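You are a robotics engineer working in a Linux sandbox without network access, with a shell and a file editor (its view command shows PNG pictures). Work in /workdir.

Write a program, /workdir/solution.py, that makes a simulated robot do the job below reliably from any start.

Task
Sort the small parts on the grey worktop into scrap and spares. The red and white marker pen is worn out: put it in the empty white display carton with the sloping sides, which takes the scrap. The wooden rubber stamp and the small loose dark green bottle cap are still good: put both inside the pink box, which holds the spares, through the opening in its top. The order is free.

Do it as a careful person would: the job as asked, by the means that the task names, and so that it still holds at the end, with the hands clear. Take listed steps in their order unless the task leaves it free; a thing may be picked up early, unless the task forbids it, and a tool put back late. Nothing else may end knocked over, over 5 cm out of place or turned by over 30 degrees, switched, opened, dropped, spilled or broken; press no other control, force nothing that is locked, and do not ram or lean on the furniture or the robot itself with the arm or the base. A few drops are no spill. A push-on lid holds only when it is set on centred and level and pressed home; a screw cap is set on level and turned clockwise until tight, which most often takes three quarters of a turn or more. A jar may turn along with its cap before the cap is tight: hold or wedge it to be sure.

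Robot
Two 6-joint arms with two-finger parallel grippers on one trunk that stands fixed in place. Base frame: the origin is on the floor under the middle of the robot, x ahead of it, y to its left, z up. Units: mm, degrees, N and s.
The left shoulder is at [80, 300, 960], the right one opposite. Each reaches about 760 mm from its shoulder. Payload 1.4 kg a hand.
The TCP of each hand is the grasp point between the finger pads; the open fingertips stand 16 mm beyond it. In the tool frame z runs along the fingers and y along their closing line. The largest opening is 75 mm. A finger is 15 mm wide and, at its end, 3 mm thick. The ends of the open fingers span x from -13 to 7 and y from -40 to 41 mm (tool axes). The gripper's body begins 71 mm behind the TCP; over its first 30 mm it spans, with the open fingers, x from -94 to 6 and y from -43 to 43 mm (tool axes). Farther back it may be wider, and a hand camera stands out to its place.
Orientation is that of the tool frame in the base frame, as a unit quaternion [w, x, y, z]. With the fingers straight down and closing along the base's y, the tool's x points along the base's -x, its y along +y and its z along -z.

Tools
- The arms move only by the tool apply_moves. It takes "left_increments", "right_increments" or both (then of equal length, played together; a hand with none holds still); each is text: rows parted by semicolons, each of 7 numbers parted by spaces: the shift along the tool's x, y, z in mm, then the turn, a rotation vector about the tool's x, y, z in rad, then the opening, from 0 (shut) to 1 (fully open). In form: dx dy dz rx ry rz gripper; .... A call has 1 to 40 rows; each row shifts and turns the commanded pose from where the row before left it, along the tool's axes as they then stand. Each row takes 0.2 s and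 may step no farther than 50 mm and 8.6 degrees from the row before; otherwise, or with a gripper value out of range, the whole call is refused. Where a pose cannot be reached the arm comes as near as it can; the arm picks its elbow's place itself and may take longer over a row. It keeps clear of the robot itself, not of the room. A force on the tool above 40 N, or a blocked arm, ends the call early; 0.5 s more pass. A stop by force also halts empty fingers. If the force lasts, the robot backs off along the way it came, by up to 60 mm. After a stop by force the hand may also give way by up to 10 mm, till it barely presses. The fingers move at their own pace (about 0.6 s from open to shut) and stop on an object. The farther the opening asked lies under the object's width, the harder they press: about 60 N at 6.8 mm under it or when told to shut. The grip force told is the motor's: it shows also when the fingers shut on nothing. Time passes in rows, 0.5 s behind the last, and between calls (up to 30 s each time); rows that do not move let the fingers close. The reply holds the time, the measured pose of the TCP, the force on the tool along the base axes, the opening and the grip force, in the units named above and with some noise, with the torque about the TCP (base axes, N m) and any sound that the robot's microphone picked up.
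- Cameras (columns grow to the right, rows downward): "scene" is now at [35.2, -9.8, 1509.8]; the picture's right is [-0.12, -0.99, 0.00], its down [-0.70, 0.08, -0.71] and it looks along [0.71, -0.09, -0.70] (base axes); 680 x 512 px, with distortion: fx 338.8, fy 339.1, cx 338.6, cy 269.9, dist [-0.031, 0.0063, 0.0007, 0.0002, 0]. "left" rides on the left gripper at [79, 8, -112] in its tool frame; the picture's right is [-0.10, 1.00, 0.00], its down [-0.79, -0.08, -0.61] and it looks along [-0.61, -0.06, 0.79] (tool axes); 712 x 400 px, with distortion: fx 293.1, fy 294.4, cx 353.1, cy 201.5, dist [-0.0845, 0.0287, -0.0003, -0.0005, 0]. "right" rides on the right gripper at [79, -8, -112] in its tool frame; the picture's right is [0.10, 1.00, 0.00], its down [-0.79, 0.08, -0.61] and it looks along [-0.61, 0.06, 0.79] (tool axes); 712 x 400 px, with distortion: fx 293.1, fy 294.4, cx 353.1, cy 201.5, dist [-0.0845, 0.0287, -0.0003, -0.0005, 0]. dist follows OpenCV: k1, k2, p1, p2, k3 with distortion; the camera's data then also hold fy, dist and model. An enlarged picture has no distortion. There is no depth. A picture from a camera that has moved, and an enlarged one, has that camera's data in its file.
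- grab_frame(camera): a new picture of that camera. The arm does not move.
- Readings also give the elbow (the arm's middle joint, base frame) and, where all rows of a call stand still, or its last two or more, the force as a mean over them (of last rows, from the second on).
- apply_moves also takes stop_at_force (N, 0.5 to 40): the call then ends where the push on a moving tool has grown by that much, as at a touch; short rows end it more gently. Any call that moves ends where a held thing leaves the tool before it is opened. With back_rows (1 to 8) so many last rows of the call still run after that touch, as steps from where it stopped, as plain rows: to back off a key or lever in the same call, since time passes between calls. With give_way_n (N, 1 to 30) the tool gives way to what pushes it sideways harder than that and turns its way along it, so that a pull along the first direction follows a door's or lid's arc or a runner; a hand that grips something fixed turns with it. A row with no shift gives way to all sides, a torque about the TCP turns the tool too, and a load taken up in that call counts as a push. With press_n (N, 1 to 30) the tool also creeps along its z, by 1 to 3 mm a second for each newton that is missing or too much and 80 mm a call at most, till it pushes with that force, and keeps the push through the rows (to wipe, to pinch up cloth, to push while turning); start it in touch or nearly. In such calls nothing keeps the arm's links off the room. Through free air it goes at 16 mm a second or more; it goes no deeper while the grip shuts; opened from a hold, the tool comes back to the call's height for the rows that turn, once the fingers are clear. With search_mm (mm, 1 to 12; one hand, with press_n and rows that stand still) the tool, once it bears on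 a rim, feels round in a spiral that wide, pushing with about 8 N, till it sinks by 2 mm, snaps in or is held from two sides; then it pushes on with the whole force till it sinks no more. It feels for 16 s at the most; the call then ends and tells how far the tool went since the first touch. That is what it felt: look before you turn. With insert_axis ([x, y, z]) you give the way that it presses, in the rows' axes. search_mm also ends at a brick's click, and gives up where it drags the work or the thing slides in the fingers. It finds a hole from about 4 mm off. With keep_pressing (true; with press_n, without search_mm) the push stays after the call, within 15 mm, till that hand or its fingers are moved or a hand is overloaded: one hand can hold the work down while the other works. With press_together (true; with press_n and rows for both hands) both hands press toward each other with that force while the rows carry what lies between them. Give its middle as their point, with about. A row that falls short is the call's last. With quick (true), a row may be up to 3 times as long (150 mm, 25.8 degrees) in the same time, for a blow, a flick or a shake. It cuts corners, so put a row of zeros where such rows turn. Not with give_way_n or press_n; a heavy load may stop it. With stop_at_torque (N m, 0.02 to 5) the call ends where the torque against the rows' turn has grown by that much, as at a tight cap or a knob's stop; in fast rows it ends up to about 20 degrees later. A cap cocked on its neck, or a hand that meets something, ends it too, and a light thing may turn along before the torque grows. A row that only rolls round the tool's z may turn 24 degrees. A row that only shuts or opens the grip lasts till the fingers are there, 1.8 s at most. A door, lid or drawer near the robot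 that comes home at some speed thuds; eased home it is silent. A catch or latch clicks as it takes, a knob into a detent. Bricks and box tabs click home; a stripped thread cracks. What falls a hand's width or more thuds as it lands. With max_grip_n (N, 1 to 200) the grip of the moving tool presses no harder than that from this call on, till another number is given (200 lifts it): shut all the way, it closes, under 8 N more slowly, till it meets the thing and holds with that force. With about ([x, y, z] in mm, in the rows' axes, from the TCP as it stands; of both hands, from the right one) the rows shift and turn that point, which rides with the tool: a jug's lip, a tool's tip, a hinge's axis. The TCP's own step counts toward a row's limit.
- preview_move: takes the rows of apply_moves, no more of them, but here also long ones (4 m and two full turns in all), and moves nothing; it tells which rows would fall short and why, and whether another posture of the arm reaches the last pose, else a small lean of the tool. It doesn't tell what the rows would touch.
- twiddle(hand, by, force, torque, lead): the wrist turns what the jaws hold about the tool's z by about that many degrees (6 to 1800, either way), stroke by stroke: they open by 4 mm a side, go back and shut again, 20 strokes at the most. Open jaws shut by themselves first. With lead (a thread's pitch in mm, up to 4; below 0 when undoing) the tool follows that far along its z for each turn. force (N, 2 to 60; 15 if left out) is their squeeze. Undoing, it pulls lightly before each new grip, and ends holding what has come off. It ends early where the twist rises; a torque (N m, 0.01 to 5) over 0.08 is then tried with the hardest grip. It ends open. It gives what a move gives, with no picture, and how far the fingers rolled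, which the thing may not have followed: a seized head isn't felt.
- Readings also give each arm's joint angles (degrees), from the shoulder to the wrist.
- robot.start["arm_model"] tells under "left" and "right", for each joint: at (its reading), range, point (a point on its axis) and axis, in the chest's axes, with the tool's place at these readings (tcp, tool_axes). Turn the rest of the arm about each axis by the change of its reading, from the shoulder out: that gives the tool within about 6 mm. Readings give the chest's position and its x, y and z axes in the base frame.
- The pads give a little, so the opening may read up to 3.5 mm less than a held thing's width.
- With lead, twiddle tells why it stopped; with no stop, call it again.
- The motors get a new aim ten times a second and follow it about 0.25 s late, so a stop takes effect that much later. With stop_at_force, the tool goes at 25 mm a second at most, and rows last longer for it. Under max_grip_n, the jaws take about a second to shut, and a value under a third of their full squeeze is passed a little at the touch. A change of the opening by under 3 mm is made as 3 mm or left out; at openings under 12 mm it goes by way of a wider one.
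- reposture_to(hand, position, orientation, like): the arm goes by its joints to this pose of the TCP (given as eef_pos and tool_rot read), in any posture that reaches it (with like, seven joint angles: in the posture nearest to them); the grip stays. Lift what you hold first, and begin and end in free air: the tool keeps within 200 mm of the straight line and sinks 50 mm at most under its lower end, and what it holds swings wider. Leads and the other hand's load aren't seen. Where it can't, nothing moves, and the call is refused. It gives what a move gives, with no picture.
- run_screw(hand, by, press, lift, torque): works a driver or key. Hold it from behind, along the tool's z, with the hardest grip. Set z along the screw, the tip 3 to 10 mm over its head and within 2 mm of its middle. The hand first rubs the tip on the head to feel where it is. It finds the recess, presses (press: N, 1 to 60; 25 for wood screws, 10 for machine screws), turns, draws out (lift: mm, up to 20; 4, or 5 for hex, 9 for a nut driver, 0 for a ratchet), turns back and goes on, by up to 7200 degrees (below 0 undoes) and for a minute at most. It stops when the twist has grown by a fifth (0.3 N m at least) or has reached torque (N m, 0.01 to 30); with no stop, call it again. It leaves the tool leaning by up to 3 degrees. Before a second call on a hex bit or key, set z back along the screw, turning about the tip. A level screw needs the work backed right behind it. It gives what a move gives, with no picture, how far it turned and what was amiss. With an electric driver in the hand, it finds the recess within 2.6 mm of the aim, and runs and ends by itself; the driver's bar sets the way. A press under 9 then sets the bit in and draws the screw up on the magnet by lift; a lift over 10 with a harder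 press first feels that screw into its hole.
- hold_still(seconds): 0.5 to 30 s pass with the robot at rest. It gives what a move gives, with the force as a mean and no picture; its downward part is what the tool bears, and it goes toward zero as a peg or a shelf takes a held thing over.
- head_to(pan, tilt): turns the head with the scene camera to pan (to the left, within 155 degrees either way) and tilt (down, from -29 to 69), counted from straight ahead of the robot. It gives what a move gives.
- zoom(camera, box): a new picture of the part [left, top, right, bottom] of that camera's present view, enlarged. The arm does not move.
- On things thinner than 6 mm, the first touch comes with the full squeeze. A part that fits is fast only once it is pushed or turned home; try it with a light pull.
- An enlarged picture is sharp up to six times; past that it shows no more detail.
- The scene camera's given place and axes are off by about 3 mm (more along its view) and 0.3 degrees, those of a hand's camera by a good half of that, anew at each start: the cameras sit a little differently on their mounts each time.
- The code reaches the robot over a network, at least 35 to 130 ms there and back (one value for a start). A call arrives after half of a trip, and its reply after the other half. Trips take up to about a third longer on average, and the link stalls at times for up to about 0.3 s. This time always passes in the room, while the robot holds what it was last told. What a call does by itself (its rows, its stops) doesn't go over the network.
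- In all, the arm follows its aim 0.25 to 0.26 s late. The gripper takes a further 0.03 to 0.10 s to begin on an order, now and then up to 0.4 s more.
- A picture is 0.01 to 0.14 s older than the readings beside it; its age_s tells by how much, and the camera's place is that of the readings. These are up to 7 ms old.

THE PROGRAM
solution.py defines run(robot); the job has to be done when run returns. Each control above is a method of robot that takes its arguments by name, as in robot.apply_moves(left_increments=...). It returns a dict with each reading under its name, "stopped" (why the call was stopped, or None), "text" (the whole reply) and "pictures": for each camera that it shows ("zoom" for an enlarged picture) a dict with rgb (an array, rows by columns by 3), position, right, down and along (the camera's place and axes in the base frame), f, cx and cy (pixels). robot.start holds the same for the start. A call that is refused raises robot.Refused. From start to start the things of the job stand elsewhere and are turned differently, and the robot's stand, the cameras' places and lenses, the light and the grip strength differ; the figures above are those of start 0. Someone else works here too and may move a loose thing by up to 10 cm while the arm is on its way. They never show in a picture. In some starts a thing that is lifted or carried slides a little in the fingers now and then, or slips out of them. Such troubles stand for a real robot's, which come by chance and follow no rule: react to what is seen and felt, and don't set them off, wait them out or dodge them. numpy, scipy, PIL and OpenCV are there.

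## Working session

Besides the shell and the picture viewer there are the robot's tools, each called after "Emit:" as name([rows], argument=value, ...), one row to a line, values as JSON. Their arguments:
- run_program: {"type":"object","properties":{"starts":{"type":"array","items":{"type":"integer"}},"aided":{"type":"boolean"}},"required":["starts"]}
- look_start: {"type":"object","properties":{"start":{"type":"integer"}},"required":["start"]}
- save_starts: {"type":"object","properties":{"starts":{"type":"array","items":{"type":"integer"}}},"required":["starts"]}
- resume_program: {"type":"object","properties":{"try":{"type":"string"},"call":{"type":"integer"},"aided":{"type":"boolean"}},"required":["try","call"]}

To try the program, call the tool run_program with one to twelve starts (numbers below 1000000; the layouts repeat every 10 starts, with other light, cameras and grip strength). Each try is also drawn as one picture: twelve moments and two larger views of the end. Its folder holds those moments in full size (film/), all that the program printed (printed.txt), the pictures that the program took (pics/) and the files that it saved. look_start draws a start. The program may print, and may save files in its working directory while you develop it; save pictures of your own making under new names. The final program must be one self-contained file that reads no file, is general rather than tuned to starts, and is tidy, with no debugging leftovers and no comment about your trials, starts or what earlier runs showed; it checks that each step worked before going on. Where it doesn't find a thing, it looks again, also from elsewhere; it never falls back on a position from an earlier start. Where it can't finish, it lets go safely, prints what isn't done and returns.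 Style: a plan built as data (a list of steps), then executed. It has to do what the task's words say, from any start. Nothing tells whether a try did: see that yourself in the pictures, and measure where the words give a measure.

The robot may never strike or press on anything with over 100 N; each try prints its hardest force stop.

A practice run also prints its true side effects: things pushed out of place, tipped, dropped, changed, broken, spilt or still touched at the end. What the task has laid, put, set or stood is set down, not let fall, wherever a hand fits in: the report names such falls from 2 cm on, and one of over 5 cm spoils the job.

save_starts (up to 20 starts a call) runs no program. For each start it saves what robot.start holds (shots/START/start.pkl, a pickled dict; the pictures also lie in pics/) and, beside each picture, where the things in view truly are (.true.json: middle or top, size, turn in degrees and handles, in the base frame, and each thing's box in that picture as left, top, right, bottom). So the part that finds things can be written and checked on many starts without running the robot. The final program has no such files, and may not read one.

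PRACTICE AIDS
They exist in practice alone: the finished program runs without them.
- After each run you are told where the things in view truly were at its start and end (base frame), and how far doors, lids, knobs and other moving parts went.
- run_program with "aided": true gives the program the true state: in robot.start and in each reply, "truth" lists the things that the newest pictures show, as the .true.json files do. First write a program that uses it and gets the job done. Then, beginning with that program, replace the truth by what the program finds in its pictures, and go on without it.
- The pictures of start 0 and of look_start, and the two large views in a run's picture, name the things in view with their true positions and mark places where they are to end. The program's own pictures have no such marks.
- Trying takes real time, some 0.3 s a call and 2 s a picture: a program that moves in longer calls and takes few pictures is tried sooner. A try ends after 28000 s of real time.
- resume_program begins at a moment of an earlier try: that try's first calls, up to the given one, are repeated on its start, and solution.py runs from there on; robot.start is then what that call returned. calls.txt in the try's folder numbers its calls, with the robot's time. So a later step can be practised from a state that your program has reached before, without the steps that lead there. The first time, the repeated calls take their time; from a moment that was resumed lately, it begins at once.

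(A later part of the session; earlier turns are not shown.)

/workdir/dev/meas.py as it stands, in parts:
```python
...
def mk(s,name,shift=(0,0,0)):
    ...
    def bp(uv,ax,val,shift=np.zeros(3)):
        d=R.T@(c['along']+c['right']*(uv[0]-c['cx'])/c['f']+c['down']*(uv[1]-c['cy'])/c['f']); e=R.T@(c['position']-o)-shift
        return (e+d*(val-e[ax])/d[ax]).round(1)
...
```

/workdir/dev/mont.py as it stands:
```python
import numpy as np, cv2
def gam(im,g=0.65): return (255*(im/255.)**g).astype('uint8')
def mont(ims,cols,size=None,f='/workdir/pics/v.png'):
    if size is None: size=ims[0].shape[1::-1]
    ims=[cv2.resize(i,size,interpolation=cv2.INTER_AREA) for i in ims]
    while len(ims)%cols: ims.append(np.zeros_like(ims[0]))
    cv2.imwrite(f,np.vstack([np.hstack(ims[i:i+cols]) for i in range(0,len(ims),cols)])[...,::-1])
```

View /workdir/pics/v.png

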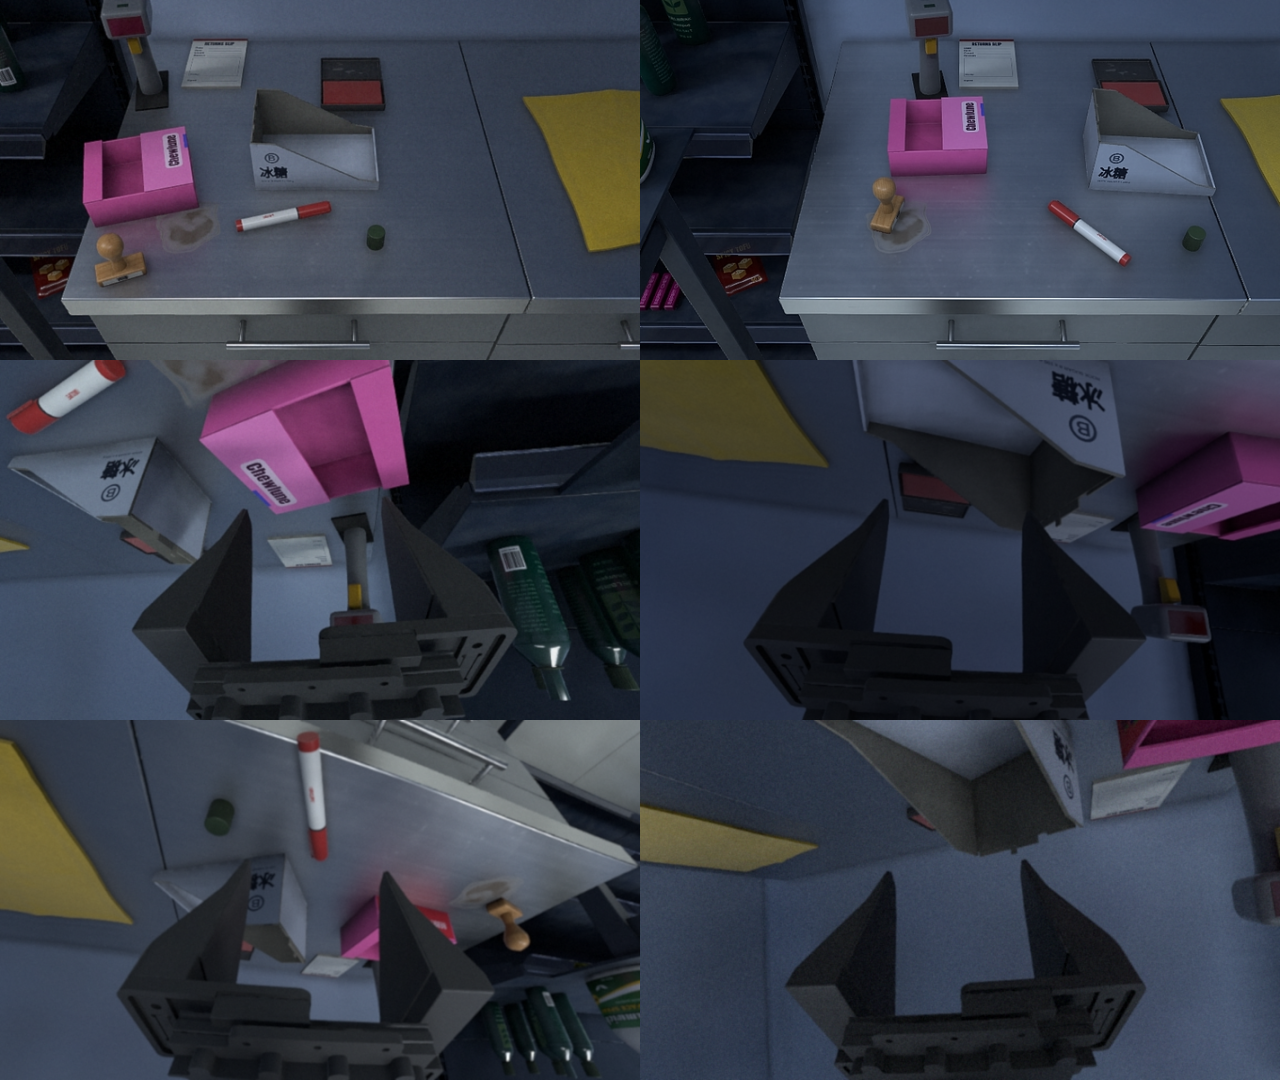

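```bash
cd /workdir; cat > dev/p1_geom.py <<'EOF'
import itertools
from dataclasses import dataclass, field

import cv2
import numpy as np
from scipy.spatial import ConvexHull
from scipy.spatial.transform import Rotation

TOP = 870.0                                   # height of the worktop
WORK_AREA = ((340.0, 830.0), (-470.0, 400.0))  # the x and y range in which things are looked for
UP = np.array([0.0, 0.0, 1.0])


# ---------------------------------------------------------------- poses (4 x 4, also in stacks)

def turn(axis, degrees):
    angle = np.radians(np.asarray(degrees, float))
    i, j = {"x": (1, 2), "y": (2, 0), "z": (0, 1)}[axis]
    pose = np.tile(np.eye(4), angle.shape + (1, 1))
    pose[..., i, i] = pose[..., j, j] = np.cos(angle)
    pose[..., j, i], pose[..., i, j] = np.sin(angle), -np.sin(angle)
    return pose


def shift(x=0.0, y=0.0, z=0.0):
    offset = np.stack(np.broadcast_arrays(x, y, z), -1)
    pose = np.tile(np.eye(4), offset.shape[:-1] + (1, 1))
    pose[..., :3, 3] = offset
    return pose


def nudge(pivot, step):
    """The motion by step = (shift in mm, rotation vector in degrees) about a point."""
    step = np.asarray(step, float)
    pose = np.tile(np.eye(4), step.shape[:-1] + (1, 1))
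    pose[..., :3, :3] = Rotation.from_rotvec(step[..., 3:], degrees=True).as_matrix()
    pose[..., :3, 3] = pivot + step[..., :3] - pose[..., :3, :3] @ pivot
    return pose


def difference(start, end):
    """The step for nudge that takes one pose to another."""
    rotation = Rotation.from_matrix(end[:3, :3] @ start[:3, :3].T)
    return np.r_[end[:3, 3] - start[:3, 3], rotation.as_rotvec(degrees=True)]


def invert(pose):
    return np.linalg.inv(pose)


def carry(pose, points):
    return points @ np.swapaxes(pose[..., :3, :3], -1, -2) + pose[..., None, :3, 3]


def unit(vectors):
    return vectors / np.maximum(np.linalg.norm(vectors, axis=-1, keepdims=True), 1e-9)


def grid(*ranges):
    return [axis.ravel() for axis in np.meshgrid(*ranges, indexing="ij")]


def ramp(value, low, high):
    return np.clip((value - low) / (high - low), 0.0, 1.0)


# ---------------------------------------------------------------- shapes

class Solid:
    """A convex piece of a thing."""

    def __init__(self, points):
        hull = ConvexHull(np.asarray(points, float))
        self.points = hull.points[hull.vertices]
        self.triangles, self.normals = hull.points[hull.simplices], hull.equations[:, :3]
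        self.planes = np.unique(hull.equations.round(4), axis=0)

    def gap(self, points):
        """Distance from the surface, negative inside; never more than the true distance."""
        return (points @ self.planes[:, :3].T + self.planes[:, 3]).max(-1)

    def hides(self, eye, points, grow=0.0):
        start = self.planes[:, :3] @ eye + self.planes[:, 3] - grow
        end = points @ self.planes[:, :3].T + self.planes[:, 3] - grow
        with np.errstate(divide="ignore", invalid="ignore"):
            crossing = start / (start - end)
        enter = np.where(start > 0, np.where(end > 0, 2.0, crossing), 0.0).max(1)
        leave = np.where((start <= 0) & (end > 0), crossing, 1.0).min(1)
        return enter < leave

    def surface(self, spacing):
        """Evenly strewn points of the surface, with their normals."""
        a, b, c = np.swapaxes(self.triangles, 0, 1)
        total = np.cumsum(np.linalg.norm(np.cross(b - a, c - a), axis=1) / 2)
        count = np.arange(int(total[-1] / spacing ** 2) + 1) + 0.5
        face = np.searchsorted(total, count / len(count) * total[-1])
        u, v = np.sqrt(count * 0.7549 % 1)[:, None], (count * 0.5698 % 1)[:, None]
        return a[face] + u * (b[face] - a[face] + v * (c[face] - b[face])), self.normals[face]

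    def outline(self, eye):
        """The closed line along which the piece is seen edge-on."""
        rays = self.points - eye
        ahead = unit(rays.mean(0))
        across = np.linalg.svd(ahead[None])[2][1:]
        flat = 1000 * (rays @ across.T) / np.maximum(rays @ ahead, 1.0)[:, None]
        ring = cv2.convexHull(flat.astype(np.float32), returnPoints=False)[:, 0]
        return self.points[np.r_[ring, ring[0]]]


def block(x, y, z):
    return Solid(list(itertools.product(x, y, z)))


def turned(profile, axis="z"):
    """A round piece from its (place along the axis, radius) pairs."""
    angles = np.arange(24) * np.pi / 12
    points = np.array([(r * np.cos(a), r * np.sin(a), h) for h, r in profile for a in angles])
    return Solid(points if axis == "z" else points[:, [2, 0, 1]])


def along(lines, spacing):
    """Evenly spaced points on polylines, with the lines' directions there."""
    points, directions = [], []
    for line in map(np.asarray, lines):
        steps = np.diff(line, axis=0)
        ends = np.cumsum(np.linalg.norm(steps, axis=1))
        count = max(int(ends[-1] / spacing), 1)
        places = (np.arange(count) + 0.5) * ends[-1] / count
        part = np.searchsorted(ends, places)
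        directions.append(unit(steps[part]))
        points.append(line[part + 1] - directions[-1] * (ends[part] - places)[:, None])
    return np.vstack(points), np.vstack(directions)
EOF
cat > dev/p2_shapes.py <<'EOF'


PINK, RED, WOOD, GREEN, KHAKI, WHITE = range(6)
UNKNOWN = -1


@dataclass(eq=False)
class Shape:
    """What a thing looks like. Its frame is in the middle of its foot."""
    name: str
    solids: list
    paint: object            # the colour at given points with given normals
    colour: int              # the colour that sets it off from the worktop
    grain: float             # spacing of the points that are compared with a picture
    rests: list              # the ways it can lie, each with the turn after which it looks the same
    lines: list = None       # its sharp edges; round things are known by their outline

    def __post_init__(self):
        points, normals = map(np.vstack, zip(*(solid.surface(self.grain) for solid in self.solids)))
        colours = self.paint(points, normals)
        keep = (colours != UNKNOWN) & (self.gap(points + 0.5 * normals) > 0)
        self.spots, self.normals, self.colours = points[keep], normals[keep], colours[keep]
        self.corners = np.vstack([solid.points for solid in self.solids])
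        self.middle = (self.corners.min(0) + self.corners.max(0)) / 2
        self.radius = np.linalg.norm(self.corners - self.middle, axis=1).max()
        self.rests = [(self.settled(pose), period) for pose, period in self.rests]

    def gap(self, points):
        return np.min([solid.gap(points) for solid in self.solids], axis=0)

    def hides(self, eye, points, grow=0.0):
        return np.any([solid.hides(eye, points, grow) for solid in self.solids], axis=0)

    def settled(self, pose):
        """The turned shape, put with its middle over the origin and its lowest point at height 0."""
        x, y, _ = carry(pose, self.middle[None])[0]
        return shift(-x, -y, -carry(pose, self.corners)[:, 2].min()) @ pose

    def edges(self, eye, spacing):
        """The points of its edges that are seen from eye, with the edges' directions."""
        if self.lines:
            points, directions = along(self.lines, spacing)
            seen = ~self.hides(eye, points, -0.3)
            return points[seen], directions[seen]
        found = []
        for solid in self.solids:
            points, directions = along([solid.outline(eye)], spacing)
            seen = np.ones(len(points), bool)
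            for other in self.solids:
                if other is not solid:
                    seen &= ~other.hides(eye, eye + 1.5 * (points - eye), 0.3)
            found.append((points[seen], directions[seen]))
        return tuple(map(np.vstack, zip(*found)))


def loop(x, y, z):
    return [(x[0], y[0], z), (x[1], y[0], z), (x[1], y[1], z), (x[0], y[1], z), (x[0], y[0], z)]


SLOT = (-7.5, 48.5)  # the opening in the top of the pink box, along the box's x


def pink_box():
    x, y, z, card = 73.0, 60.0, 55.0, 1.5
    flaps = [(-x, SLOT[0]), (SLOT[1], x)]
    solids = [block(flap, (-y, y), (z - card, z)) for flap in flaps]
    solids += [block((-x, x), (s * y, s * (y - card)), (0, z - card)) for s in (-1, 1)]
    solids += [block((s * x, s * (x - card)), (-y, y), (0, z - card)) for s in (-1, 1)]
    solids += [block((-x, x), (-y, y), (0, card))]
    lines = [loop(flap, (-y, y), z) for flap in flaps] + [loop((-x, x), (-y, y), 0)]
    lines += [[(a, b, 0), (a, b, z)] for a in (-x, x) for b in (-y, y)]
    lines += [[(a, b, z - card) for a in SLOT] for b in (-y, y)]

    def paint(points, normals):
        label = (points[:, 0] < -38) & (points[:, 2] > z - card)
        printed_side = points[:, 1] < -y + 0.5
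        return np.where(label, UNKNOWN, np.where(printed_side, RED, PINK))

    return Shape("pink box", solids, paint, PINK, 14, [(np.eye(4), 360)], lines)


def white_carton():
    x, y, card, floor = 61.0, 91.0, 3.0, 1.0
    rim = [(-y, 13.0), (-61.0, 19.5), (56.0, 90.0), (y, 91.5)]
    solids = [block((-x, x), (-y, y), (0, floor)), block((-x, x), (-y, card - y), (0, 14)),
              block((-x, x), (y - card, y), (0, 88)), block((-58, 20), (y - card, y), (88, 94))]
    lines = [loop((-x, x), (-y, y), 0), [(-x, -y, 14), (x, -y, 14)],
             [(card - x, y - card, floor), (x - card, y - card, floor)]]
    for s in (-1, 1):
        for piece in (rim[:2], rim[1:]):
            side = piece + [(piece[0][0], 0), (piece[-1][0], 0)]
            solids.append(Solid([(s * a, b, c) for a in (x, x - card) for b, c in side]))
        lines += [[(s * a, b, c) for b, c in rim] for a in (x, x - card)]
        lines += [[(s * x, b, 0), (s * x, b, c)] for b, c in (rim[0], rim[-1])]
        lines += [[(s * (x - card), b, floor) for b in (card - y, y - card)]]

    def paint(points, normals):
        inward = (points[:, :2] * normals[:, :2]).sum(1) < -40
        high = points[:, 1] > -70
        return np.where(inward & high, KHAKI, np.where((normals[:, 2] > 0.5) & (points[:, 2] > 2), UNKNOWN, WHITE))

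    return Shape("white carton", solids, paint, KHAKI, 14, [(np.eye(4), 360)], lines)


def rubber_stamp(p=(31, 14, 20, 3, 10, 7, 34, 16, 62, 44, 10.5)):
    x, y, z, r, foot, neck, waist, ball, knob, h, rh = p
    base = Solid([(sx * (x - a), sy * (y - b), c) for sx in (-1, 1) for sy in (-1, 1)
                  for a, b, c in [(r / 2, r / 2, 0), (0, r / 2, 4), (r / 2, 0, 4), (0, r / 2, z - r / 2), (r / 2, 0, z - r / 2), (r / 2, r / 2, z)]])
    dome = [(knob + (78 - knob) * np.sin(a), ball * np.cos(a)) for a in np.radians([-20, 0, 18, 36, 54, 72, 86])]
    solids = [base, turned([(z, foot), (waist, neck)]), turned([(waist, neck), (h, rh)]), turned([(h, rh)] + dome)]

    def paint(points, normals):
        label = (points[:, 2] < z - 2) & (normals[:, 2] < 0.5) & (np.abs(normals[:, 0]) < 0.5)
        return np.where(label, UNKNOWN, WOOD)

    rests = [(np.eye(4), 180), (turn("x", 88), 360), (turn("y", 90), 360), (turn("y", 110), 360)]
    return Shape("rubber stamp", solids, paint, WOOD, 5, rests)


def bottle_cap(p=(12, 28, 1)):
    r, h, c = p
    solids = [turned([(0, r), (h - c, r), (h, r - c)])]
    return Shape("bottle cap", solids, lambda points, normals: np.full(len(points), GREEN), GREEN, 4,
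                 [(np.eye(4), 1), (turn("y", 90), 180)])


def marker_pen(p=(67.5, 8.5, 9, 2, 19)):
    end, barrel, cap, c, joint = p
    solids = [turned([(-end, barrel - 1), (1 - end, barrel), (joint, barrel)], "x"),
              turned([(joint, cap), (end - 4, cap), (end, cap - c)], "x")]

    def paint(points, normals):
        x = points[:, 0]
        return np.where((x > 22) | (x < -61), RED, np.where((x < 16) & (x > -57), WHITE, UNKNOWN))

    return Shape("marker pen", solids, paint, RED, 5, [(np.eye(4), 360)])


BOX, CARTON, STAMP, CAP, PEN = SHAPES = pink_box(), white_carton(), rubber_stamp(), bottle_cap(), marker_pen()
EOF
cat > dev/p3_see.py <<'EOF'


# ---------------------------------------------------------------- pictures

def band(value, low, high, soft):
    return ramp(value, low - soft, low + soft) * ramp(value, high + soft, high - soft)


def sample(image, pixels):
    """The image at the given pixels (..., 2), interpolated; 0 outside it."""
    flat = pixels.reshape(-1, 2).astype(np.float32)
    padded = np.zeros((-(-max(len(flat), 1) // 512) * 512, 2), np.float32)
    padded[:len(flat)] = np.clip(flat, -9, 9999)
    values = cv2.remap(image, padded.reshape(-1, 512, 2), None, cv2.INTER_LINEAR)
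    return values.reshape((-1,) + image.shape[2:])[:len(flat)].reshape(pixels.shape[:-1] + image.shape[2:])


class View:
    """A picture without distortion, with its camera's pose and its colours sorted into classes."""

    def __init__(self, picture, grey=None):
        self.focal = np.array([picture["f"], picture.get("fy", picture["f"])])
        self.centre = np.array([picture["cx"], picture["cy"]])
        rgb = picture["rgb"]
        if "dist" in picture:
            matrix = np.vstack([np.c_[np.diag(self.focal), self.centre], UP])
            rgb = cv2.undistort(rgb, matrix, np.asarray(picture["dist"], float))
        self.rgb = rgb = rgb.astype(np.float32)
        self.size = np.array(rgb.shape[1::-1])
        axes = np.column_stack([picture[key] for key in ("right", "down", "along")])
        self.pose = shift(*picture["position"])
        self.pose[:3, :3] = Rotation.from_matrix(axes).as_matrix()
        self.grey = self.worktop_grey() if grey is None else grey
        self.classes = self.colour_classes()
        mix = np.array([[0.33, 0.34, 0.33], [1.2, -1.2, 0.0], [0.0, -1.2, 1.2]], np.float32)
        self.tones = cv2.GaussianBlur(rgb * (80 / self.grey).astype(np.float32), (0, 0), 0.8) @ mix.T
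        self.blurs = {}

    def project(self, points, pose=None):
        local = carry(invert(self.pose if pose is None else pose), points)
        return self.centre + self.focal * local[..., :2] / np.maximum(local[..., 2:], 1.0)

    def shows(self, pixels, border=2):
        return ((pixels >= border) & (pixels < self.size - 1 - border)).all(-1)

    def worktop_grey(self):
        """The worktop's colour here: the light and the camera's cast are judged by it."""
        x, y = grid(np.arange(430, 850, 7.0), np.arange(-350, 250, 7.0))
        pixels = self.project(np.c_[x, y, np.full(len(x), TOP)])
        colours = sample(cv2.blur(self.rgb, (5, 5)), pixels[self.shows(pixels)])
        if len(colours) < 200:
            colours = self.rgb[::5, ::5].reshape(-1, 3)
        logs = np.log(colours + 6)
        plain = (np.abs(logs[:, 0] - logs[:, 1] + 0.1) < 0.2) & (np.abs(logs[:, 2] - logs[:, 1] - 0.2) < 0.25)
        logs = logs[plain] if plain.sum() > 50 else logs
        logs = logs[logs.mean(1) >= np.percentile(logs.mean(1), 30)]
        return np.exp(np.median(logs - logs[:, 1:2], axis=0) + np.median(logs[:, 1]))

    def colour_classes(self):
        logs = np.log((cv2.GaussianBlur(self.rgb, (0, 0), 1.0) + 6) / self.grey)
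        red, blue, light = logs[..., 0] - logs[..., 1], logs[..., 2] - logs[..., 1], logs.mean(2)
        hue, depth = np.degrees(np.arctan2(blue, red)), np.hypot(red, blue)
        maps = {PINK: band(hue, 10, 50, 4) * ramp(depth, 0.3, 0.45),
                RED: band(hue, -28, 10, 4) * ramp(depth, 0.3, 0.45),
                WOOD: band(hue, -71, -30, 5) * ramp(depth, 0.2, 0.32),
                GREEN: band(hue, -165, -95, 7) * ramp(depth, 0.1, 0.22) * ramp(light, 0.1, -0.2),
                KHAKI: band(hue, -105, -50, 10) * band(depth, 0.09, 0.5, 0.04) * ramp(light, 0.3, 0.0),
                WHITE: ramp(light, -0.1, 0.35) * ramp(depth, 0.32, 0.2)}
        return [maps[colour].astype(np.float32) for colour in sorted(maps)]

    def blurred(self, sigma):
        """The colour classes and the edge tensor (xx, xy, yy), as seen with that much blur."""
        if sigma not in self.blurs:
            tones = cv2.GaussianBlur(self.tones, (0, 0), 0.8)
            dx, dy = (cv2.Sobel(tones, cv2.CV_32F, i, 1 - i) / 8 for i in (1, 0))
            tensor = np.dstack([(a * b).sum(2) for a, b in ((dx, dx), (dx, dy), (dy, dy))])
            power = tensor[..., :1] + tensor[..., 2:]
            tensor /= power + 6 * np.median(power) + 4
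            self.blurs[sigma] = ([cv2.GaussianBlur(image, (0, 0), sigma) for image in self.classes],
                                 cv2.GaussianBlur(tensor, (0, 0), sigma) * (1 + sigma / 4))
        return self.blurs[sigma]


class Marks:
    """The points of a thing that a camera at eye would see: coloured spots, edges, and a halo round it."""

    def __init__(self, shape, pose, eye, screens=(), spacing=None):
        own_eye = carry(invert(pose), eye[None])[0]
        self.colour = shape.colour
        facing = (unit(own_eye - shape.spots) * shape.normals).sum(1) > 0.25
        spots, colours = shape.spots[facing], shape.colours[facing]
        seen = ~shape.hides(own_eye, spots, -0.3)
        edges, directions = shape.edges(own_eye, spacing or shape.grain)
        side = unit(np.cross(directions, edges - own_eye)) * max(shape.grain / 2, 4)
        halo = np.vstack([edges + side, edges - side])
        halo = halo[~shape.hides(own_eye, own_eye + 2 * (halo - own_eye), 2.0)]
        spots, colours = carry(pose, spots[seen]), colours[seen]
        edges, directions, halo = carry(pose, edges), directions @ pose[:3, :3].T, carry(pose, halo)
        self.whole = len(edges)
        open_to = [self.unscreened(points, eye, screens) for points in (spots, edges, halo)]
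        self.spots, self.colours = spots[open_to[0]], colours[open_to[0]]
        self.edges, self.directions, self.halo = edges[open_to[1]], directions[open_to[1]], halo[open_to[2]]

    @staticmethod
    def unscreened(points, eye, screens):
        seen = np.ones(len(points), bool)
        for solids, pose in screens:
            local = carry(invert(pose), np.vstack([eye, points]))
            for solid in solids:
                seen &= ~solid.hides(local[0], local[1:], 1.0)
        return seen

    def normals(self, view, camera):
        step = view.project(self.edges + self.directions, camera) - view.project(self.edges, camera)
        return unit(step)[:, ::-1] * (1, -1)

    def colour_match(self, view, cameras, sigma):
        """How well the colours agree, up to 1, for each pose of the camera."""
        classes = view.blurred(sigma)[0]
        pixels = view.project(self.spots, cameras)
        shares = []
        for colour in np.unique(self.colours):
            own = pixels[:, self.colours == colour]
            shares.append((sample(classes[colour], own).sum(1), view.shows(own).sum(1)))
        hits, counts = np.moveaxis(np.array(shares, float).reshape(-1, 2, len(cameras)), 1, 0)
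        weights = np.sqrt(counts)
        inside = (hits / np.maximum(weights, 1)).sum(0) / np.maximum(weights.sum(0), 3)
        pixels = view.project(self.halo, cameras)
        return inside - sample(classes[self.colour], pixels).sum(1) / np.maximum(view.shows(pixels).sum(1), 5)

    def edge_match(self, view, cameras, sigma):
        """How well the edges agree, up to about 1, for each pose of the camera."""
        x, y = self.normals(view, cameras[len(cameras) // 2]).T
        pixels = view.project(self.edges, cameras)
        tensor = sample(view.blurred(sigma)[1], pixels)
        across = (tensor * np.c_[x * x, 2 * x * y, y * y]).sum(-1)
        agreeing = 1.5 * across - 0.5 * (tensor[..., 0] + tensor[..., 2])
        return agreeing.sum(1) / np.maximum(view.shows(pixels).sum(1), 10)

    def match(self, view, cameras, sigma):
        return self.colour_match(view, cameras, sigma) + self.edge_match(view, cameras, sigma)

    def measure(self, view, camera, reach):
        """Finds the picture's edge next to each edge point: pixel, normal and weight."""
        pixels, normals = view.project(self.edges, camera), self.normals(view, camera)
        offsets = np.arange(-reach - 1.5, reach + 1.6, 0.5)
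        places = pixels[:, None] + offsets[:, None] * normals[:, None]
        profile = np.mean([sample(view.tones, places + k * normals[:, None, ::-1] * (1, -1))
                           for k in (-1.5, 0, 1.5)], axis=0)
        slope = np.linalg.norm(profile[:, 2:] - profile[:, :-2], axis=2)
        before, here, after = slope[:, :-2], slope[:, 1:-1], slope[:, 2:]
        offsets = offsets[2:-2]
        merit = np.sqrt(here) * (here >= before) * (here > after) * np.exp(-0.5 * (offsets / (0.7 * reach)) ** 2)
        best = np.arange(len(pixels)), merit.argmax(1)
        bend = np.minimum(before[best] - 2 * here[best] + after[best], -1e-6)
        offset = offsets[best[1]] + 0.25 * np.clip((before[best] - after[best]) / bend, -1, 1)
        weight = ramp(here[best], 1.2, 4.0) * (merit[best] > 0) * view.shows(pixels, reach + 3)
        return pixels + offset[:, None] * normals, normals, weight


@dataclass(eq=False)
class Freedom:
    """How far a pose may be changed to fit a picture: spreads for the six numbers of a nudge."""
    pose: np.ndarray
    spread: tuple
    pivot: np.ndarray = None
    step: np.ndarray = field(default_factory=lambda: np.zeros(6))

    def fitted(self, change=0.0):
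        return nudge(self.pose[:3, 3] if self.pivot is None else self.pivot, self.step + change) @ self.pose


FIXED = (1e-4,) * 6


def on_level(slide, swing, height=1e-4):
    return slide, slide, height, 1e-4, 1e-4, swing


def fit_edges(view, camera, things, screens=(), reaches=(8, 5, 3, 2, 2)):
    """Moves the camera and the things (shape: Freedom) till their edges lie on the picture's.

    Gives, for each thing, the share of its edge points in view that were met, and their number."""
    freedoms = [camera] + list(things.values())
    probes = np.vstack([np.zeros(6), 0.01 * np.eye(6)])
    prior = np.concatenate([freedom.spread for freedom in freedoms]) ** -2.0
    support = {}
    for reach in reaches:
        found = []
        for shape, freedom in things.items():
            others = [(other.solids, f.fitted()) for other, f in things.items() if other is not shape]
            marks = Marks(shape, freedom.fitted(), camera.fitted()[:3, 3], list(screens) + others, shape.grain / 3)
            in_view = view.shows(view.project(marks.edges, camera.fitted()), reach + 3).sum()
            found.append((carry(invert(freedom.fitted()), marks.edges), in_view,
                          *marks.measure(view, camera.fitted(), reach)))
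        for _ in range(4):
            steps = np.concatenate([freedom.step for freedom in freedoms])
            matrix, vector = np.diag(prior), -prior * steps
            for k, ((shape, freedom), (points, in_view, pixels, normals, weight)) in enumerate(
                    zip(things.items(), found), 1):
                seen = np.concatenate([view.project(carry(freedom.fitted(), points), camera.fitted(probes)),
                                       view.project(carry(freedom.fitted(probes[1:]), points), camera.fitted())])
                misses = ((seen - pixels) * normals).sum(-1)
                slopes = (misses[1:] - misses[0]) / 0.01
                trust = weight * np.maximum(1 - (misses[0] / (0.9 * reach)) ** 2, 0) ** 2 / reach ** 2
                columns = np.r_[0:6, 6 * k:6 * k + 6]
                matrix[np.ix_(columns, columns)] += (slopes * trust) @ slopes.T
                vector[columns] -= slopes @ (trust * misses[0])
                support[shape] = (weight * (np.abs(misses[0]) < 1.2)).sum() / max(in_view, 1), in_view
            for freedom, change in zip(freedoms, np.linalg.solve(matrix, vector).reshape(-1, 6)):
                freedom.step = freedom.step + change
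    return support


def search(view, shape, rests, area=WORK_AREA, level=TOP, screens=(), keep=4):
    """The likeliest poses of a thing that rests at the given height, as (match, pose), best first."""
    pitch, tile = shape.grain * 0.7 + 1, 110.0
    offsets = shift(*grid(*[np.arange(-tile / 2, tile / 2, pitch)] * 2))
    sigma = 2.0 if shape.grain < 10 else 4.0
    found = []
    for x, y in zip(*grid(*(np.arange(low + tile / 2, high + tile / 2, tile) for low, high in area))):
        around = np.c_[tuple(grid(*(c + np.arange(-70, 70, 4.0) for c in (x, y)), [level + shape.middle[2]]))]
        if sample(view.classes[shape.colour], view.project(around)).sum() < 4:
            continue
        for rest, period in rests:
            for yaw in np.arange(0, period, 12):
                pose = shift(x, y, level) @ turn("z", yaw) @ rest
                marks = Marks(shape, pose, view.pose[:3, 3], screens, 1.5 * shape.grain)
                match = marks.match(view, invert(offsets) @ view.pose, sigma)
                found.append((match.max(), offsets[match.argmax()] @ pose))
    best = []
    for match, pose in sorted(found, key=lambda entry: -entry[0]):
        steps = [np.abs(difference(pose, other)) for _, other in best]
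        if len(best) < keep and all(step[:3].max() > 20 or step[3:].max() > 20 for step in steps):
            best.append((match, pose))
    return best


def settle(view, shape, pose, screens=(), reaches=(6, 4, 3, 2, 2)):
    """Fits a resting thing to a picture, starting near it. Gives how well it fits, up to 2, and its pose."""
    pivot = carry(pose, shape.middle[None])[0]
    scale = view.focal[0] / np.linalg.norm(pivot - view.pose[:3, 3])
    x, y, yaw = grid(np.arange(-6, 7, 2.0), np.arange(-6, 7, 2.0), np.arange(-9, 10, 3.0))
    motions = nudge(pivot, np.c_[x, y, 0 * x, 0 * x, 0 * x, yaw])
    match = Marks(shape, pose, view.pose[:3, 3], screens).match(view, invert(motions) @ view.pose, round(1 + scale))
    freedom = Freedom(motions[match.argmax()] @ pose, on_level(10, 10), pivot)
    share, _ = fit_edges(view, Freedom(view.pose, FIXED), {shape: freedom}, screens, reaches)[shape]
    colours = Marks(shape, freedom.fitted(), view.pose[:3, 3], screens).colour_match(view, view.pose[None], 1)[0]
    return share + colours, freedom.fitted()
EOF
cat > dev/tv.py <<'EOF'
import sys,pickle,time; sys.path.insert(0,'dev')
from mont import *
exec(''.join(open(f'dev/{f}.py').read() for f in ['p1_geom','p2_shapes','p3_see']))
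L={s:pickle.load(open(f'runs/005_start{s}/log.pkl','rb')) for s in (20,21,22,23,24,25,26,27,29)}
NAMES={BOX:'pink sweets box',CARTON:'display carton',STAMP:'rubber stamp',CAP:'lid',PEN:'marker pen'}
def yaw_of(T): return np.degrees(np.arctan2(T[1,0],T[0,0]))
def draw(view,things,cam=None,screens=(),im=None,col=(0,255,0),z=1):
    cam=view.pose if cam is None else cam
    if im is None: im=cv2.resize(gam(view.rgb),None,fx=z,fy=z)
    for sh,T in things.items():
        m=Marks(sh,T,cam[:3,3],list(screens)+[(o.solids,t) for o,t in things.items() if o is not sh],sh.grain/3)
        for u in view.project(m.edges,cam):
            if abs(u).max()<5000: cv2.circle(im,tuple(np.round((u+.5)*z-.5).astype(int)),0 if z==1 else 1,col,-1)
    return im
if __name__=='__main__':
    fits={}
    for s,l in L.items():
        wide=View(l['wide']); out=[]
        for sh in SHAPES:
            t0=time.time(); c=search(wide,sh,sh.rests[:1]); c=sorted([settle(wide,sh,p,reaches=(4,2,2)) for m,p in c],key=lambda e:-e[0])
            z=View(l['zoom'][NAMES[sh]],wide.grey); q,T=settle(z,sh,c[0][1]); tr=l['truth'][NAMES[sh]]; per=sh.rests[0][1]
            far=[e[0] for e in c if np.linalg.norm(e[1][:2,3]-T[:2,3])>30]
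            fits[s,sh.name]=T
            out.append('%s %.2f/%.2f/%.2f|%.2f %s %.1f (%.0fs)'%(sh.name.split()[1],c[0][0],c[1][0] if len(c)>1 else 0,max(far+[0]),q,(T[:2,3]-tr['centre'][:2]).round(1),(yaw_of(T)-tr['yaw']+per/2)%per-per/2,time.time()-t0))
        print(s,'; '.join(out))
    pickle.dump(fits,open('dev/fits.pkl','wb'))
EOF
python3 dev/tv.py
```

```text
20 box 1.88/1.34/0.00|1.57 [-1.9  1.1] 0.1 (1s); carton 1.70/0.98/0.98|1.33 [ 1.  -0.3] 0.2 (4s); stamp 1.85/1.83/0.00|1.71 [-3.1 -0. ] 0.6 (2s); cap 1.88/0.45/0.45|1.96 [-0.2 -0.1] 0.5 (0s); pen 1.89/1.34/1.15|1.80 [-0.4 -0.7] 0.1 (3s)
21 box 1.83/1.44/1.15|1.51 [2.7 3.1] 0.1 (1s); carton 1.51/1.01/0.78|1.24 [5.7 2.9] 0.6 (4s); stamp 1.82/1.80/0.00|1.54 [2.2 2.4] -2.8 (2s); cap 1.87/0.60/0.60|1.95 [3.9 3.3] 0.3 (0s); pen 1.88/1.44/0.00|1.87 [2.4 4.1] 0.0 (3s)
22 box 1.79/1.41/1.03|1.38 [-6.8 -4.1] -0.2 (1s); carton 1.72/1.31/0.87|1.62 [-6.4 -3.4] 0.4 (4s); stamp 1.68/1.61/0.00|1.54 [-7.5 -5.8] -5.1 (1s); cap 1.88/0.00/0.00|1.93 [-7.4 -2.2] -0.4 (0s); pen 1.79/1.45/1.45|1.80 [-7.4 -2.5] -0.2 (4s)
23 box 1.77/1.13/0.00|1.60 [ 1.6 -5.6] -0.5 (2s); carton 1.67/0.89/0.89|1.39 [ 3.2 -5.6] -0.4 (4s); stamp 1.78/1.78/0.00|1.72 [ 0.7 -6. ] 0.1 (2s); cap 1.89/0.00/0.00|1.95 [ 1.5 -4.2] 0.2 (0s); pen 1.84/1.22/1.19|1.89 [ 0.2 -3.6] -0.9 (3s)
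24 box 1.74/1.58/1.23|1.54 [-0.9  6.2] 0.4 (1s); carton 1.54/1.16/0.00|1.22 [3.5 4.8] 0.7 (4s); stamp 1.92/1.92/0.00|1.67 [-1.3  5.2] -1.6 (2s); cap 1.91/0.44/0.44|1.94 [-0.3  3.2] 0.4 (0s); pen 1.90/1.34/0.00|1.86 [0.  5.3] 0.3 (3s)
25 box 1.71/1.45/0.00|1.56 [-2.5 -0.7] 0.2 (1s); carton 1.75/1.11/1.11|1.49 [-1.2 -1.3] -0.1 (4s); stamp 1.69/1.68/0.00|1.53 [-3.3 -0.7] -4.4 (2s); cap 1.87/0.00/0.00|1.97 [-2.9 -1.2] 0.4 (0s); pen 1.91/1.23/1.21|1.85 [-4.3 -1.3] -0.7 (4s)
26 box 1.81/1.17/0.00|1.52 [ 0.8 -8.4] -0.4 (1s); carton 1.55/1.01/0.94|1.62 [ 3.1 -7.7] -0.1 (4s); stamp 1.75/1.63/0.00|1.49 [ 0.2 -8.8] 0.6 (2s); cap 1.84/0.44/0.44|1.95 [ 1.4 -7.5] 0.0 (0s); pen 1.87/1.33/1.11|1.89 [ 1.9 -7.4] 0.7 (2s)
27 box 1.83/1.10/0.00|1.47 [-3.3  0.7] 0.4 (1s); carton 1.65/1.37/0.95|1.24 [-0.7 -0.4] 0.1 (4s); stamp 1.94/1.82/0.00|1.47 [-4.1 -0.2] 0.2 (2s); cap 1.86/0.34/0.34|1.97 [-3.  0.] 0.0 (0s); pen 1.89/1.45/1.45|1.80 [-5.2  0.7] -0.0 (2s)
29 box 1.74/1.46/0.00|1.56 [-3.4  5.7] -0.6 (1s); carton 1.50/0.97/0.87|1.19 [-2.9  3.8] 0.3 (4s); stamp 1.59/1.43/0.00|1.48 [-4.7  5.3] -0.6 (2s); cap 1.90/0.00/0.00|1.97 [-5.2  4.2] 0.1 (0s); pen 1.91/1.43/1.43|1.93 [-6.   4.7] -0.9 (4s)
```

```bash
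cd /workdir; cat > dev/cal.py <<'EOF'
from tv import *
from scipy.optimize import least_squares
fits=pickle.load(open('dev/fits.pkl','rb'))
def calib(sh,make,p0,sig,iters=4):
    views={s:View(L[s]['zoom'][NAMES[sh]],View(L[s]['wide']).grey) for s in L}
    Ts={s:fits[s,sh.name] for s in L}; p=np.array(p0,float)
    for it in range(iters):
        S=make(p); meas={}
        for s,v in views.items():
            fr=Freedom(Ts[s],on_level(10,10)); sup=fit_edges(v,Freedom(v.pose,FIXED),{S:fr},(),(5,3,2)); Ts[s]=fr.fitted()
            m=Marks(S,Ts[s],v.pose[:3,3],(),S.grain/4); px,n,w=m.measure(v,v.pose,5 if it<2 else 3); meas[s]=(px[w>.8],n[w>.8],sup[S][0])
        print(np.round([m[2] for m in meas.values()],2))
        def res(x):
            S=make(x[:len(p)]); out=[(x[:len(p)]-p0)/sig*3]
            for k,(s,v) in enumerate(views.items()):
                d=x[len(p)+3*k:][:3]; T=nudge(Ts[s][:3,3],[d[0],d[1],0,0,0,d[2]])@Ts[s]
                m=Marks(S,T,v.pose[:3,3],(),0.7); u=v.project(m.edges); nn=m.normals(v,v.pose); px,n,_=meas[s]
                j=np.linalg.norm(px[:,None]-u[None],axis=2).argmin(1); out.append(((u[j]-px)*nn[j]).sum(1)*np.sign((nn[j]*n).sum(1)))
            return np.concatenate(out)
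        x=np.r_[p,np.zeros(3*len(views))]
        r0=res(x); J=np.array([(res(x+0.15*e)-r0)/0.15 for e in np.eye(len(x))]).T
        ok=np.abs(J).max(1)<6; ok[:len(p)]=True
        dx=np.zeros(len(x))
        for _ in range(5):
            w=ok/(1+((r0+J@dx)/1.0)**2); w[:len(p)]=1; dx=-np.linalg.solve((J.T*w)@J+1e-2*np.eye(len(x)),J.T@(w*r0))
        p=p+dx[:len(p)]; print(p.round(1),np.median(np.abs(r0)).round(2))
    return make(p),Ts,views
S,Ts,V=calib(STAMP,rubber_stamp,(31, 14, 20, 3, 10, 7, 34, 16, 62, 44, 10.5),2,5)
ims=[draw(V[s],{S:Ts[s]})[126:386,190:490] for s in (21,22,23,29)]
S,Ts,V=calib(CAP,bottle_cap,(12,28,1),1,2); ims+=[draw(V[s],{S:Ts[s]})[126:386,190:490] for s in (26,)]
S,Ts,V=calib(PEN,marker_pen,(67.5,8.5,9,2,19),1,2); ims+=[draw(V[s],{S:Ts[s]})[126:386,190:490] for s in (21,)]
for sh,s in ((BOX,22),(CARTON,21)):
    v=View(L[s]['zoom'][NAMES[sh]]); ims.append(draw(v,{sh:fits[s,sh.name]}))
top=np.vstack([np.hstack(ims[:3]),np.hstack(ims[3:6])]); 
cv2.imwrite('pics/v.png',np.vstack([np.pad(top,((0,0),(0,460),(0,0))),np.hstack(ims[6:])[30:480]])[...,::-1])
EOF
python3 dev/cal.py
```

```text
[0.75 0.6  0.63 0.78 0.68 0.67 0.61 0.64 0.62]
[30.8 14.7 17.3  4.2 10.   6.9 34.  15.9 60.7 44.5 10.6] 0.69
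[0.96 0.9  0.93 0.97 0.9  0.96 0.96 0.96 0.87]
[30.7 14.8 17.1  4.3  9.7  6.9 33.9 15.9 60.5 44.7 10.7] 0.36
[0.96 0.9  0.95 0.99 0.91 0.94 0.96 0.96 0.89]
[30.7 14.8 17.1  4.3  9.8  6.9 33.9 15.9 60.5 44.8 10.7] 0.29
[0.96 0.91 0.96 0.98 0.91 0.96 0.96 0.94 0.88]
[30.7 14.8 17.1  4.3  9.8  6.9 33.9 15.9 60.5 44.6 10.6] 0.29
[0.96 0.89 0.96 0.97 0.91 0.96 0.97 0.95 0.88]
[30.7 14.8 17.1  4.3  9.8  6.9 33.9 15.9 60.5 44.6 10.6] 0.29
[1. 1. 1. 1. 1. 1. 1. 1. 1.]
[12.  27.9  1.3] 0.3
[1. 1. 1. 1. 1. 1. 1. 1. 1.]
[12.  28.   1.4] 0.2
[0.85 0.93 0.98 0.97 0.91 0.88 0.98 0.81 0.99]
[67.7  8.4  8.9  2.1 19.3] 0.37
[0.86 0.96 0.98 0.97 0.91 0.94 0.91 0.87 0.98]
[67.7  8.4  8.9  2.  19.6] 0.23
```

View /workdir/pics/v.png

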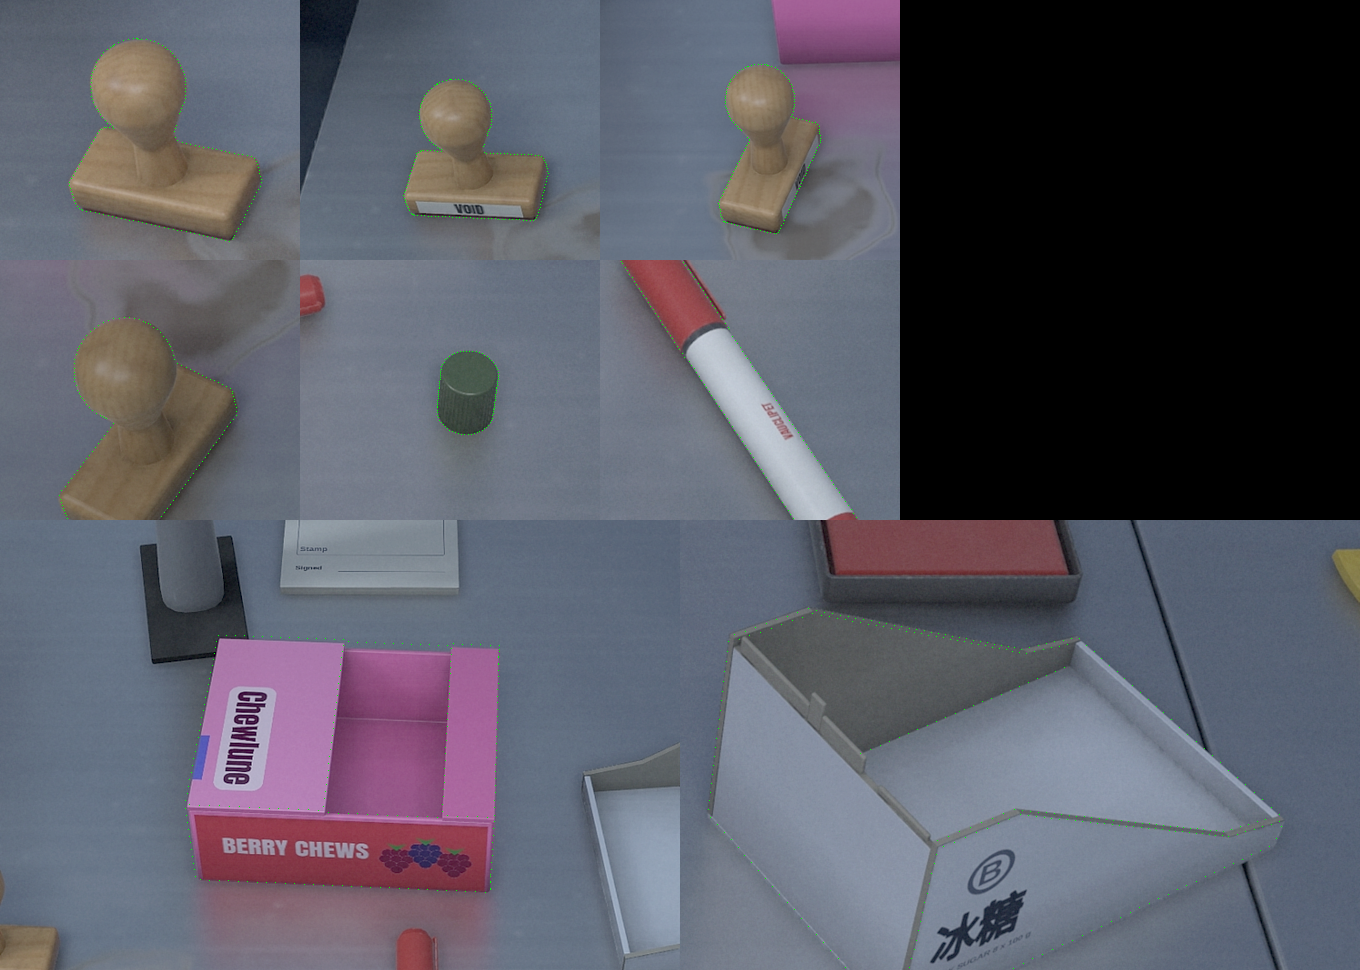

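```bash
cd /workdir; python3 - <<'EOF'
s=open('dev/p2_shapes.py').read()
a=s.index('def pink_box'); b=s.index('    def paint',a)
s=s[:a]+'''def pink_box(p=(73, 60, 53, 55, 53.5, 53, 52, -7.5, 48.5)):
    x, y, z, lid_edge, strip_edge, z2, wall, s0, s1 = p
    card = 1.2
    flaps = [[(-x, z), (s0, lid_edge)], [(s1, strip_edge), (x, z2)]]
    solids = [Solid([(a, b, c - d) for a, c in flap for b in (-y, y) for d in (0, card)]) for flap in flaps]
    solids += [block((-x, x), (s * y, s * (y - card)), (0, wall)) for s in (-1, 1)]
    solids += [block((s * x, s * (x - card)), (-y, y), (0, wall)) for s in (-1, 1)]
    solids += [block((-x, x), (-y, y), (0, card))]
    lines = [[(a, -y, c), (b, -y, d), (b, y, d), (a, y, c), (a, -y, c)] for (a, c), (b, d) in flaps]
    lines += [loop((-x, x), (-y, y), 0)] + [[(a, b, 0), (a, b, wall)] for a in (-x, x) for b in (-y, y)]
    lines += [[(a, b, wall) for a in (s0, s1)] for b in (-y, y)]

'''+s[b:]
s=s.replace("(points[:, 2] > z - card)","(points[:, 2] > wall)")
s=s.replace('''def white_carton():
    x, y, card, floor = 61.0, 91.0, 3.0, 1.0
    rim = [(-y, 13.0), (-61.0, 19.5), (56.0, 90.0), (y, 91.5)]''','''def white_carton(p=(61, 91, 3, 1, 13, -61, 19.5, 56, 90, 91.5, 14)):
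    x, y, card, floor, a, b, c, d, e, f, lip = p
    rim = [(-y, a), (b, c), (d, e), (y, f)]''').replace("(0, 14)","(0, lip)").replace("[(-x, -y, 14), (x, -y, 14)]","[(-x, -y, lip), (x, -y, lip)]")
s=s.replace("(31, 14, 20, 3, 10, 7, 34, 16, 62, 44, 10.5)","(30.7, 14.8, 17.1, 4.3, 9.8, 7, 34, 16, 60.5, 44.6, 10.6)").replace("(12, 28, 1)","(12, 28, 1.4)").replace("(67.5, 8.5, 9, 2, 19)","(67.5, 8.4, 9, 2, 19.5)")
open('dev/p2_shapes.py','w').write(s)
s=open('dev/cal.py').read()
s=s[:s.index("S,Ts,V=calib(STAMP")].replace("m=Marks(S,T,v.pose[:3,3],(),0.7)","m=Marks(S,T,v.pose[:3,3],(),1.5)")
s+='''
S,Ts,V=calib(BOX,pink_box,(73, 60, 53, 55, 53.5, 53, 52, -7.5, 48.5),1,4)
print([(Ts[s][:2,3]-L[s]['truth'][NAMES[BOX]]['centre'][:2]-(fits[s,CAP.name][:2,3]-L[s]['truth']['lid']['centre'][:2])).round(1).tolist() for s in L])
S,Ts,V=calib(CARTON,white_carton,(61, 91, 3, 1.5, 13, -61, 19.5, 56, 90, 91.5, 14),1,4)
print([(Ts[s][:2,3]-L[s]['truth'][NAMES[CARTON]]['centre'][:2]-(fits[s,CAP.name][:2,3]-L[s]['truth']['lid']['centre'][:2])).round(1).tolist() for s in L])
'''
open('dev/cal2.py','w').write(s)
EOF
python3 dev/cal2.py
```

```text
[0.8  0.78 0.81 0.9  0.48 0.53 0.71 0.6  0.67]
[73.  59.8 54.1 54.4 53.4 54.  51.3 -7.3 48.1] 0.63
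[0.93 0.79 0.81 0.98 0.5  0.7  0.81 0.84 0.79]
[73.  59.8 54.2 54.3 53.3 54.  50.8 -7.3 48.1] 0.42
[0.97 0.88 0.79 0.97 0.53 0.71 0.85 0.93 0.74]
[73.  59.8 54.2 54.3 53.2 54.  50.7 -7.3 48.1] 0.39
[0.97 0.88 0.76 0.97 0.55 0.71 0.86 0.94 0.74]
[73.  59.8 54.2 54.3 53.2 54.1 50.7 -7.3 48.1] 0.39
[[-1.9, 1.1], [0.0, -0.1], [0.2, -2.1], [0.3, -1.3], [0.4, 3.1], [0.9, 0.6], [-0.9, -0.8], [-0.0, 0.4], [1.7, 1.3]]
[0.67 0.76 0.77 0.66 0.59 0.72 0.81 0.72 0.66]
[ 61.1  91.    2.7   1.   13.7 -61.1  19.9  55.9  91.   92.8  13.8] 0.61
[0.88 0.83 0.72 0.75 0.65 0.92 0.86 0.95 0.9 ]
[ 61.1  91.    2.7   1.   13.8 -61.   20.   55.9  91.   92.9  13.8] 0.32
[0.88 0.83 0.71 0.75 0.67 0.93 0.86 0.94 0.89]
[ 61.1  91.    2.7   1.   13.8 -60.9  20.   56.   91.   93.   13.8] 0.32
[0.88 0.83 0.71 0.75 0.67 0.94 0.86 0.94 0.89]
[ 61.1  91.    2.7   0.9  13.8 -60.8  20.   56.   91.   92.9  13.8] 0.32
[[1.2, 0.1], [1.4, -0.5], [0.3, -1.5], [1.1, -1.0], [3.3, 1.8], [2.1, 0.1], [1.2, -0.0], [2.5, -0.6], [2.2, -0.6]]
```

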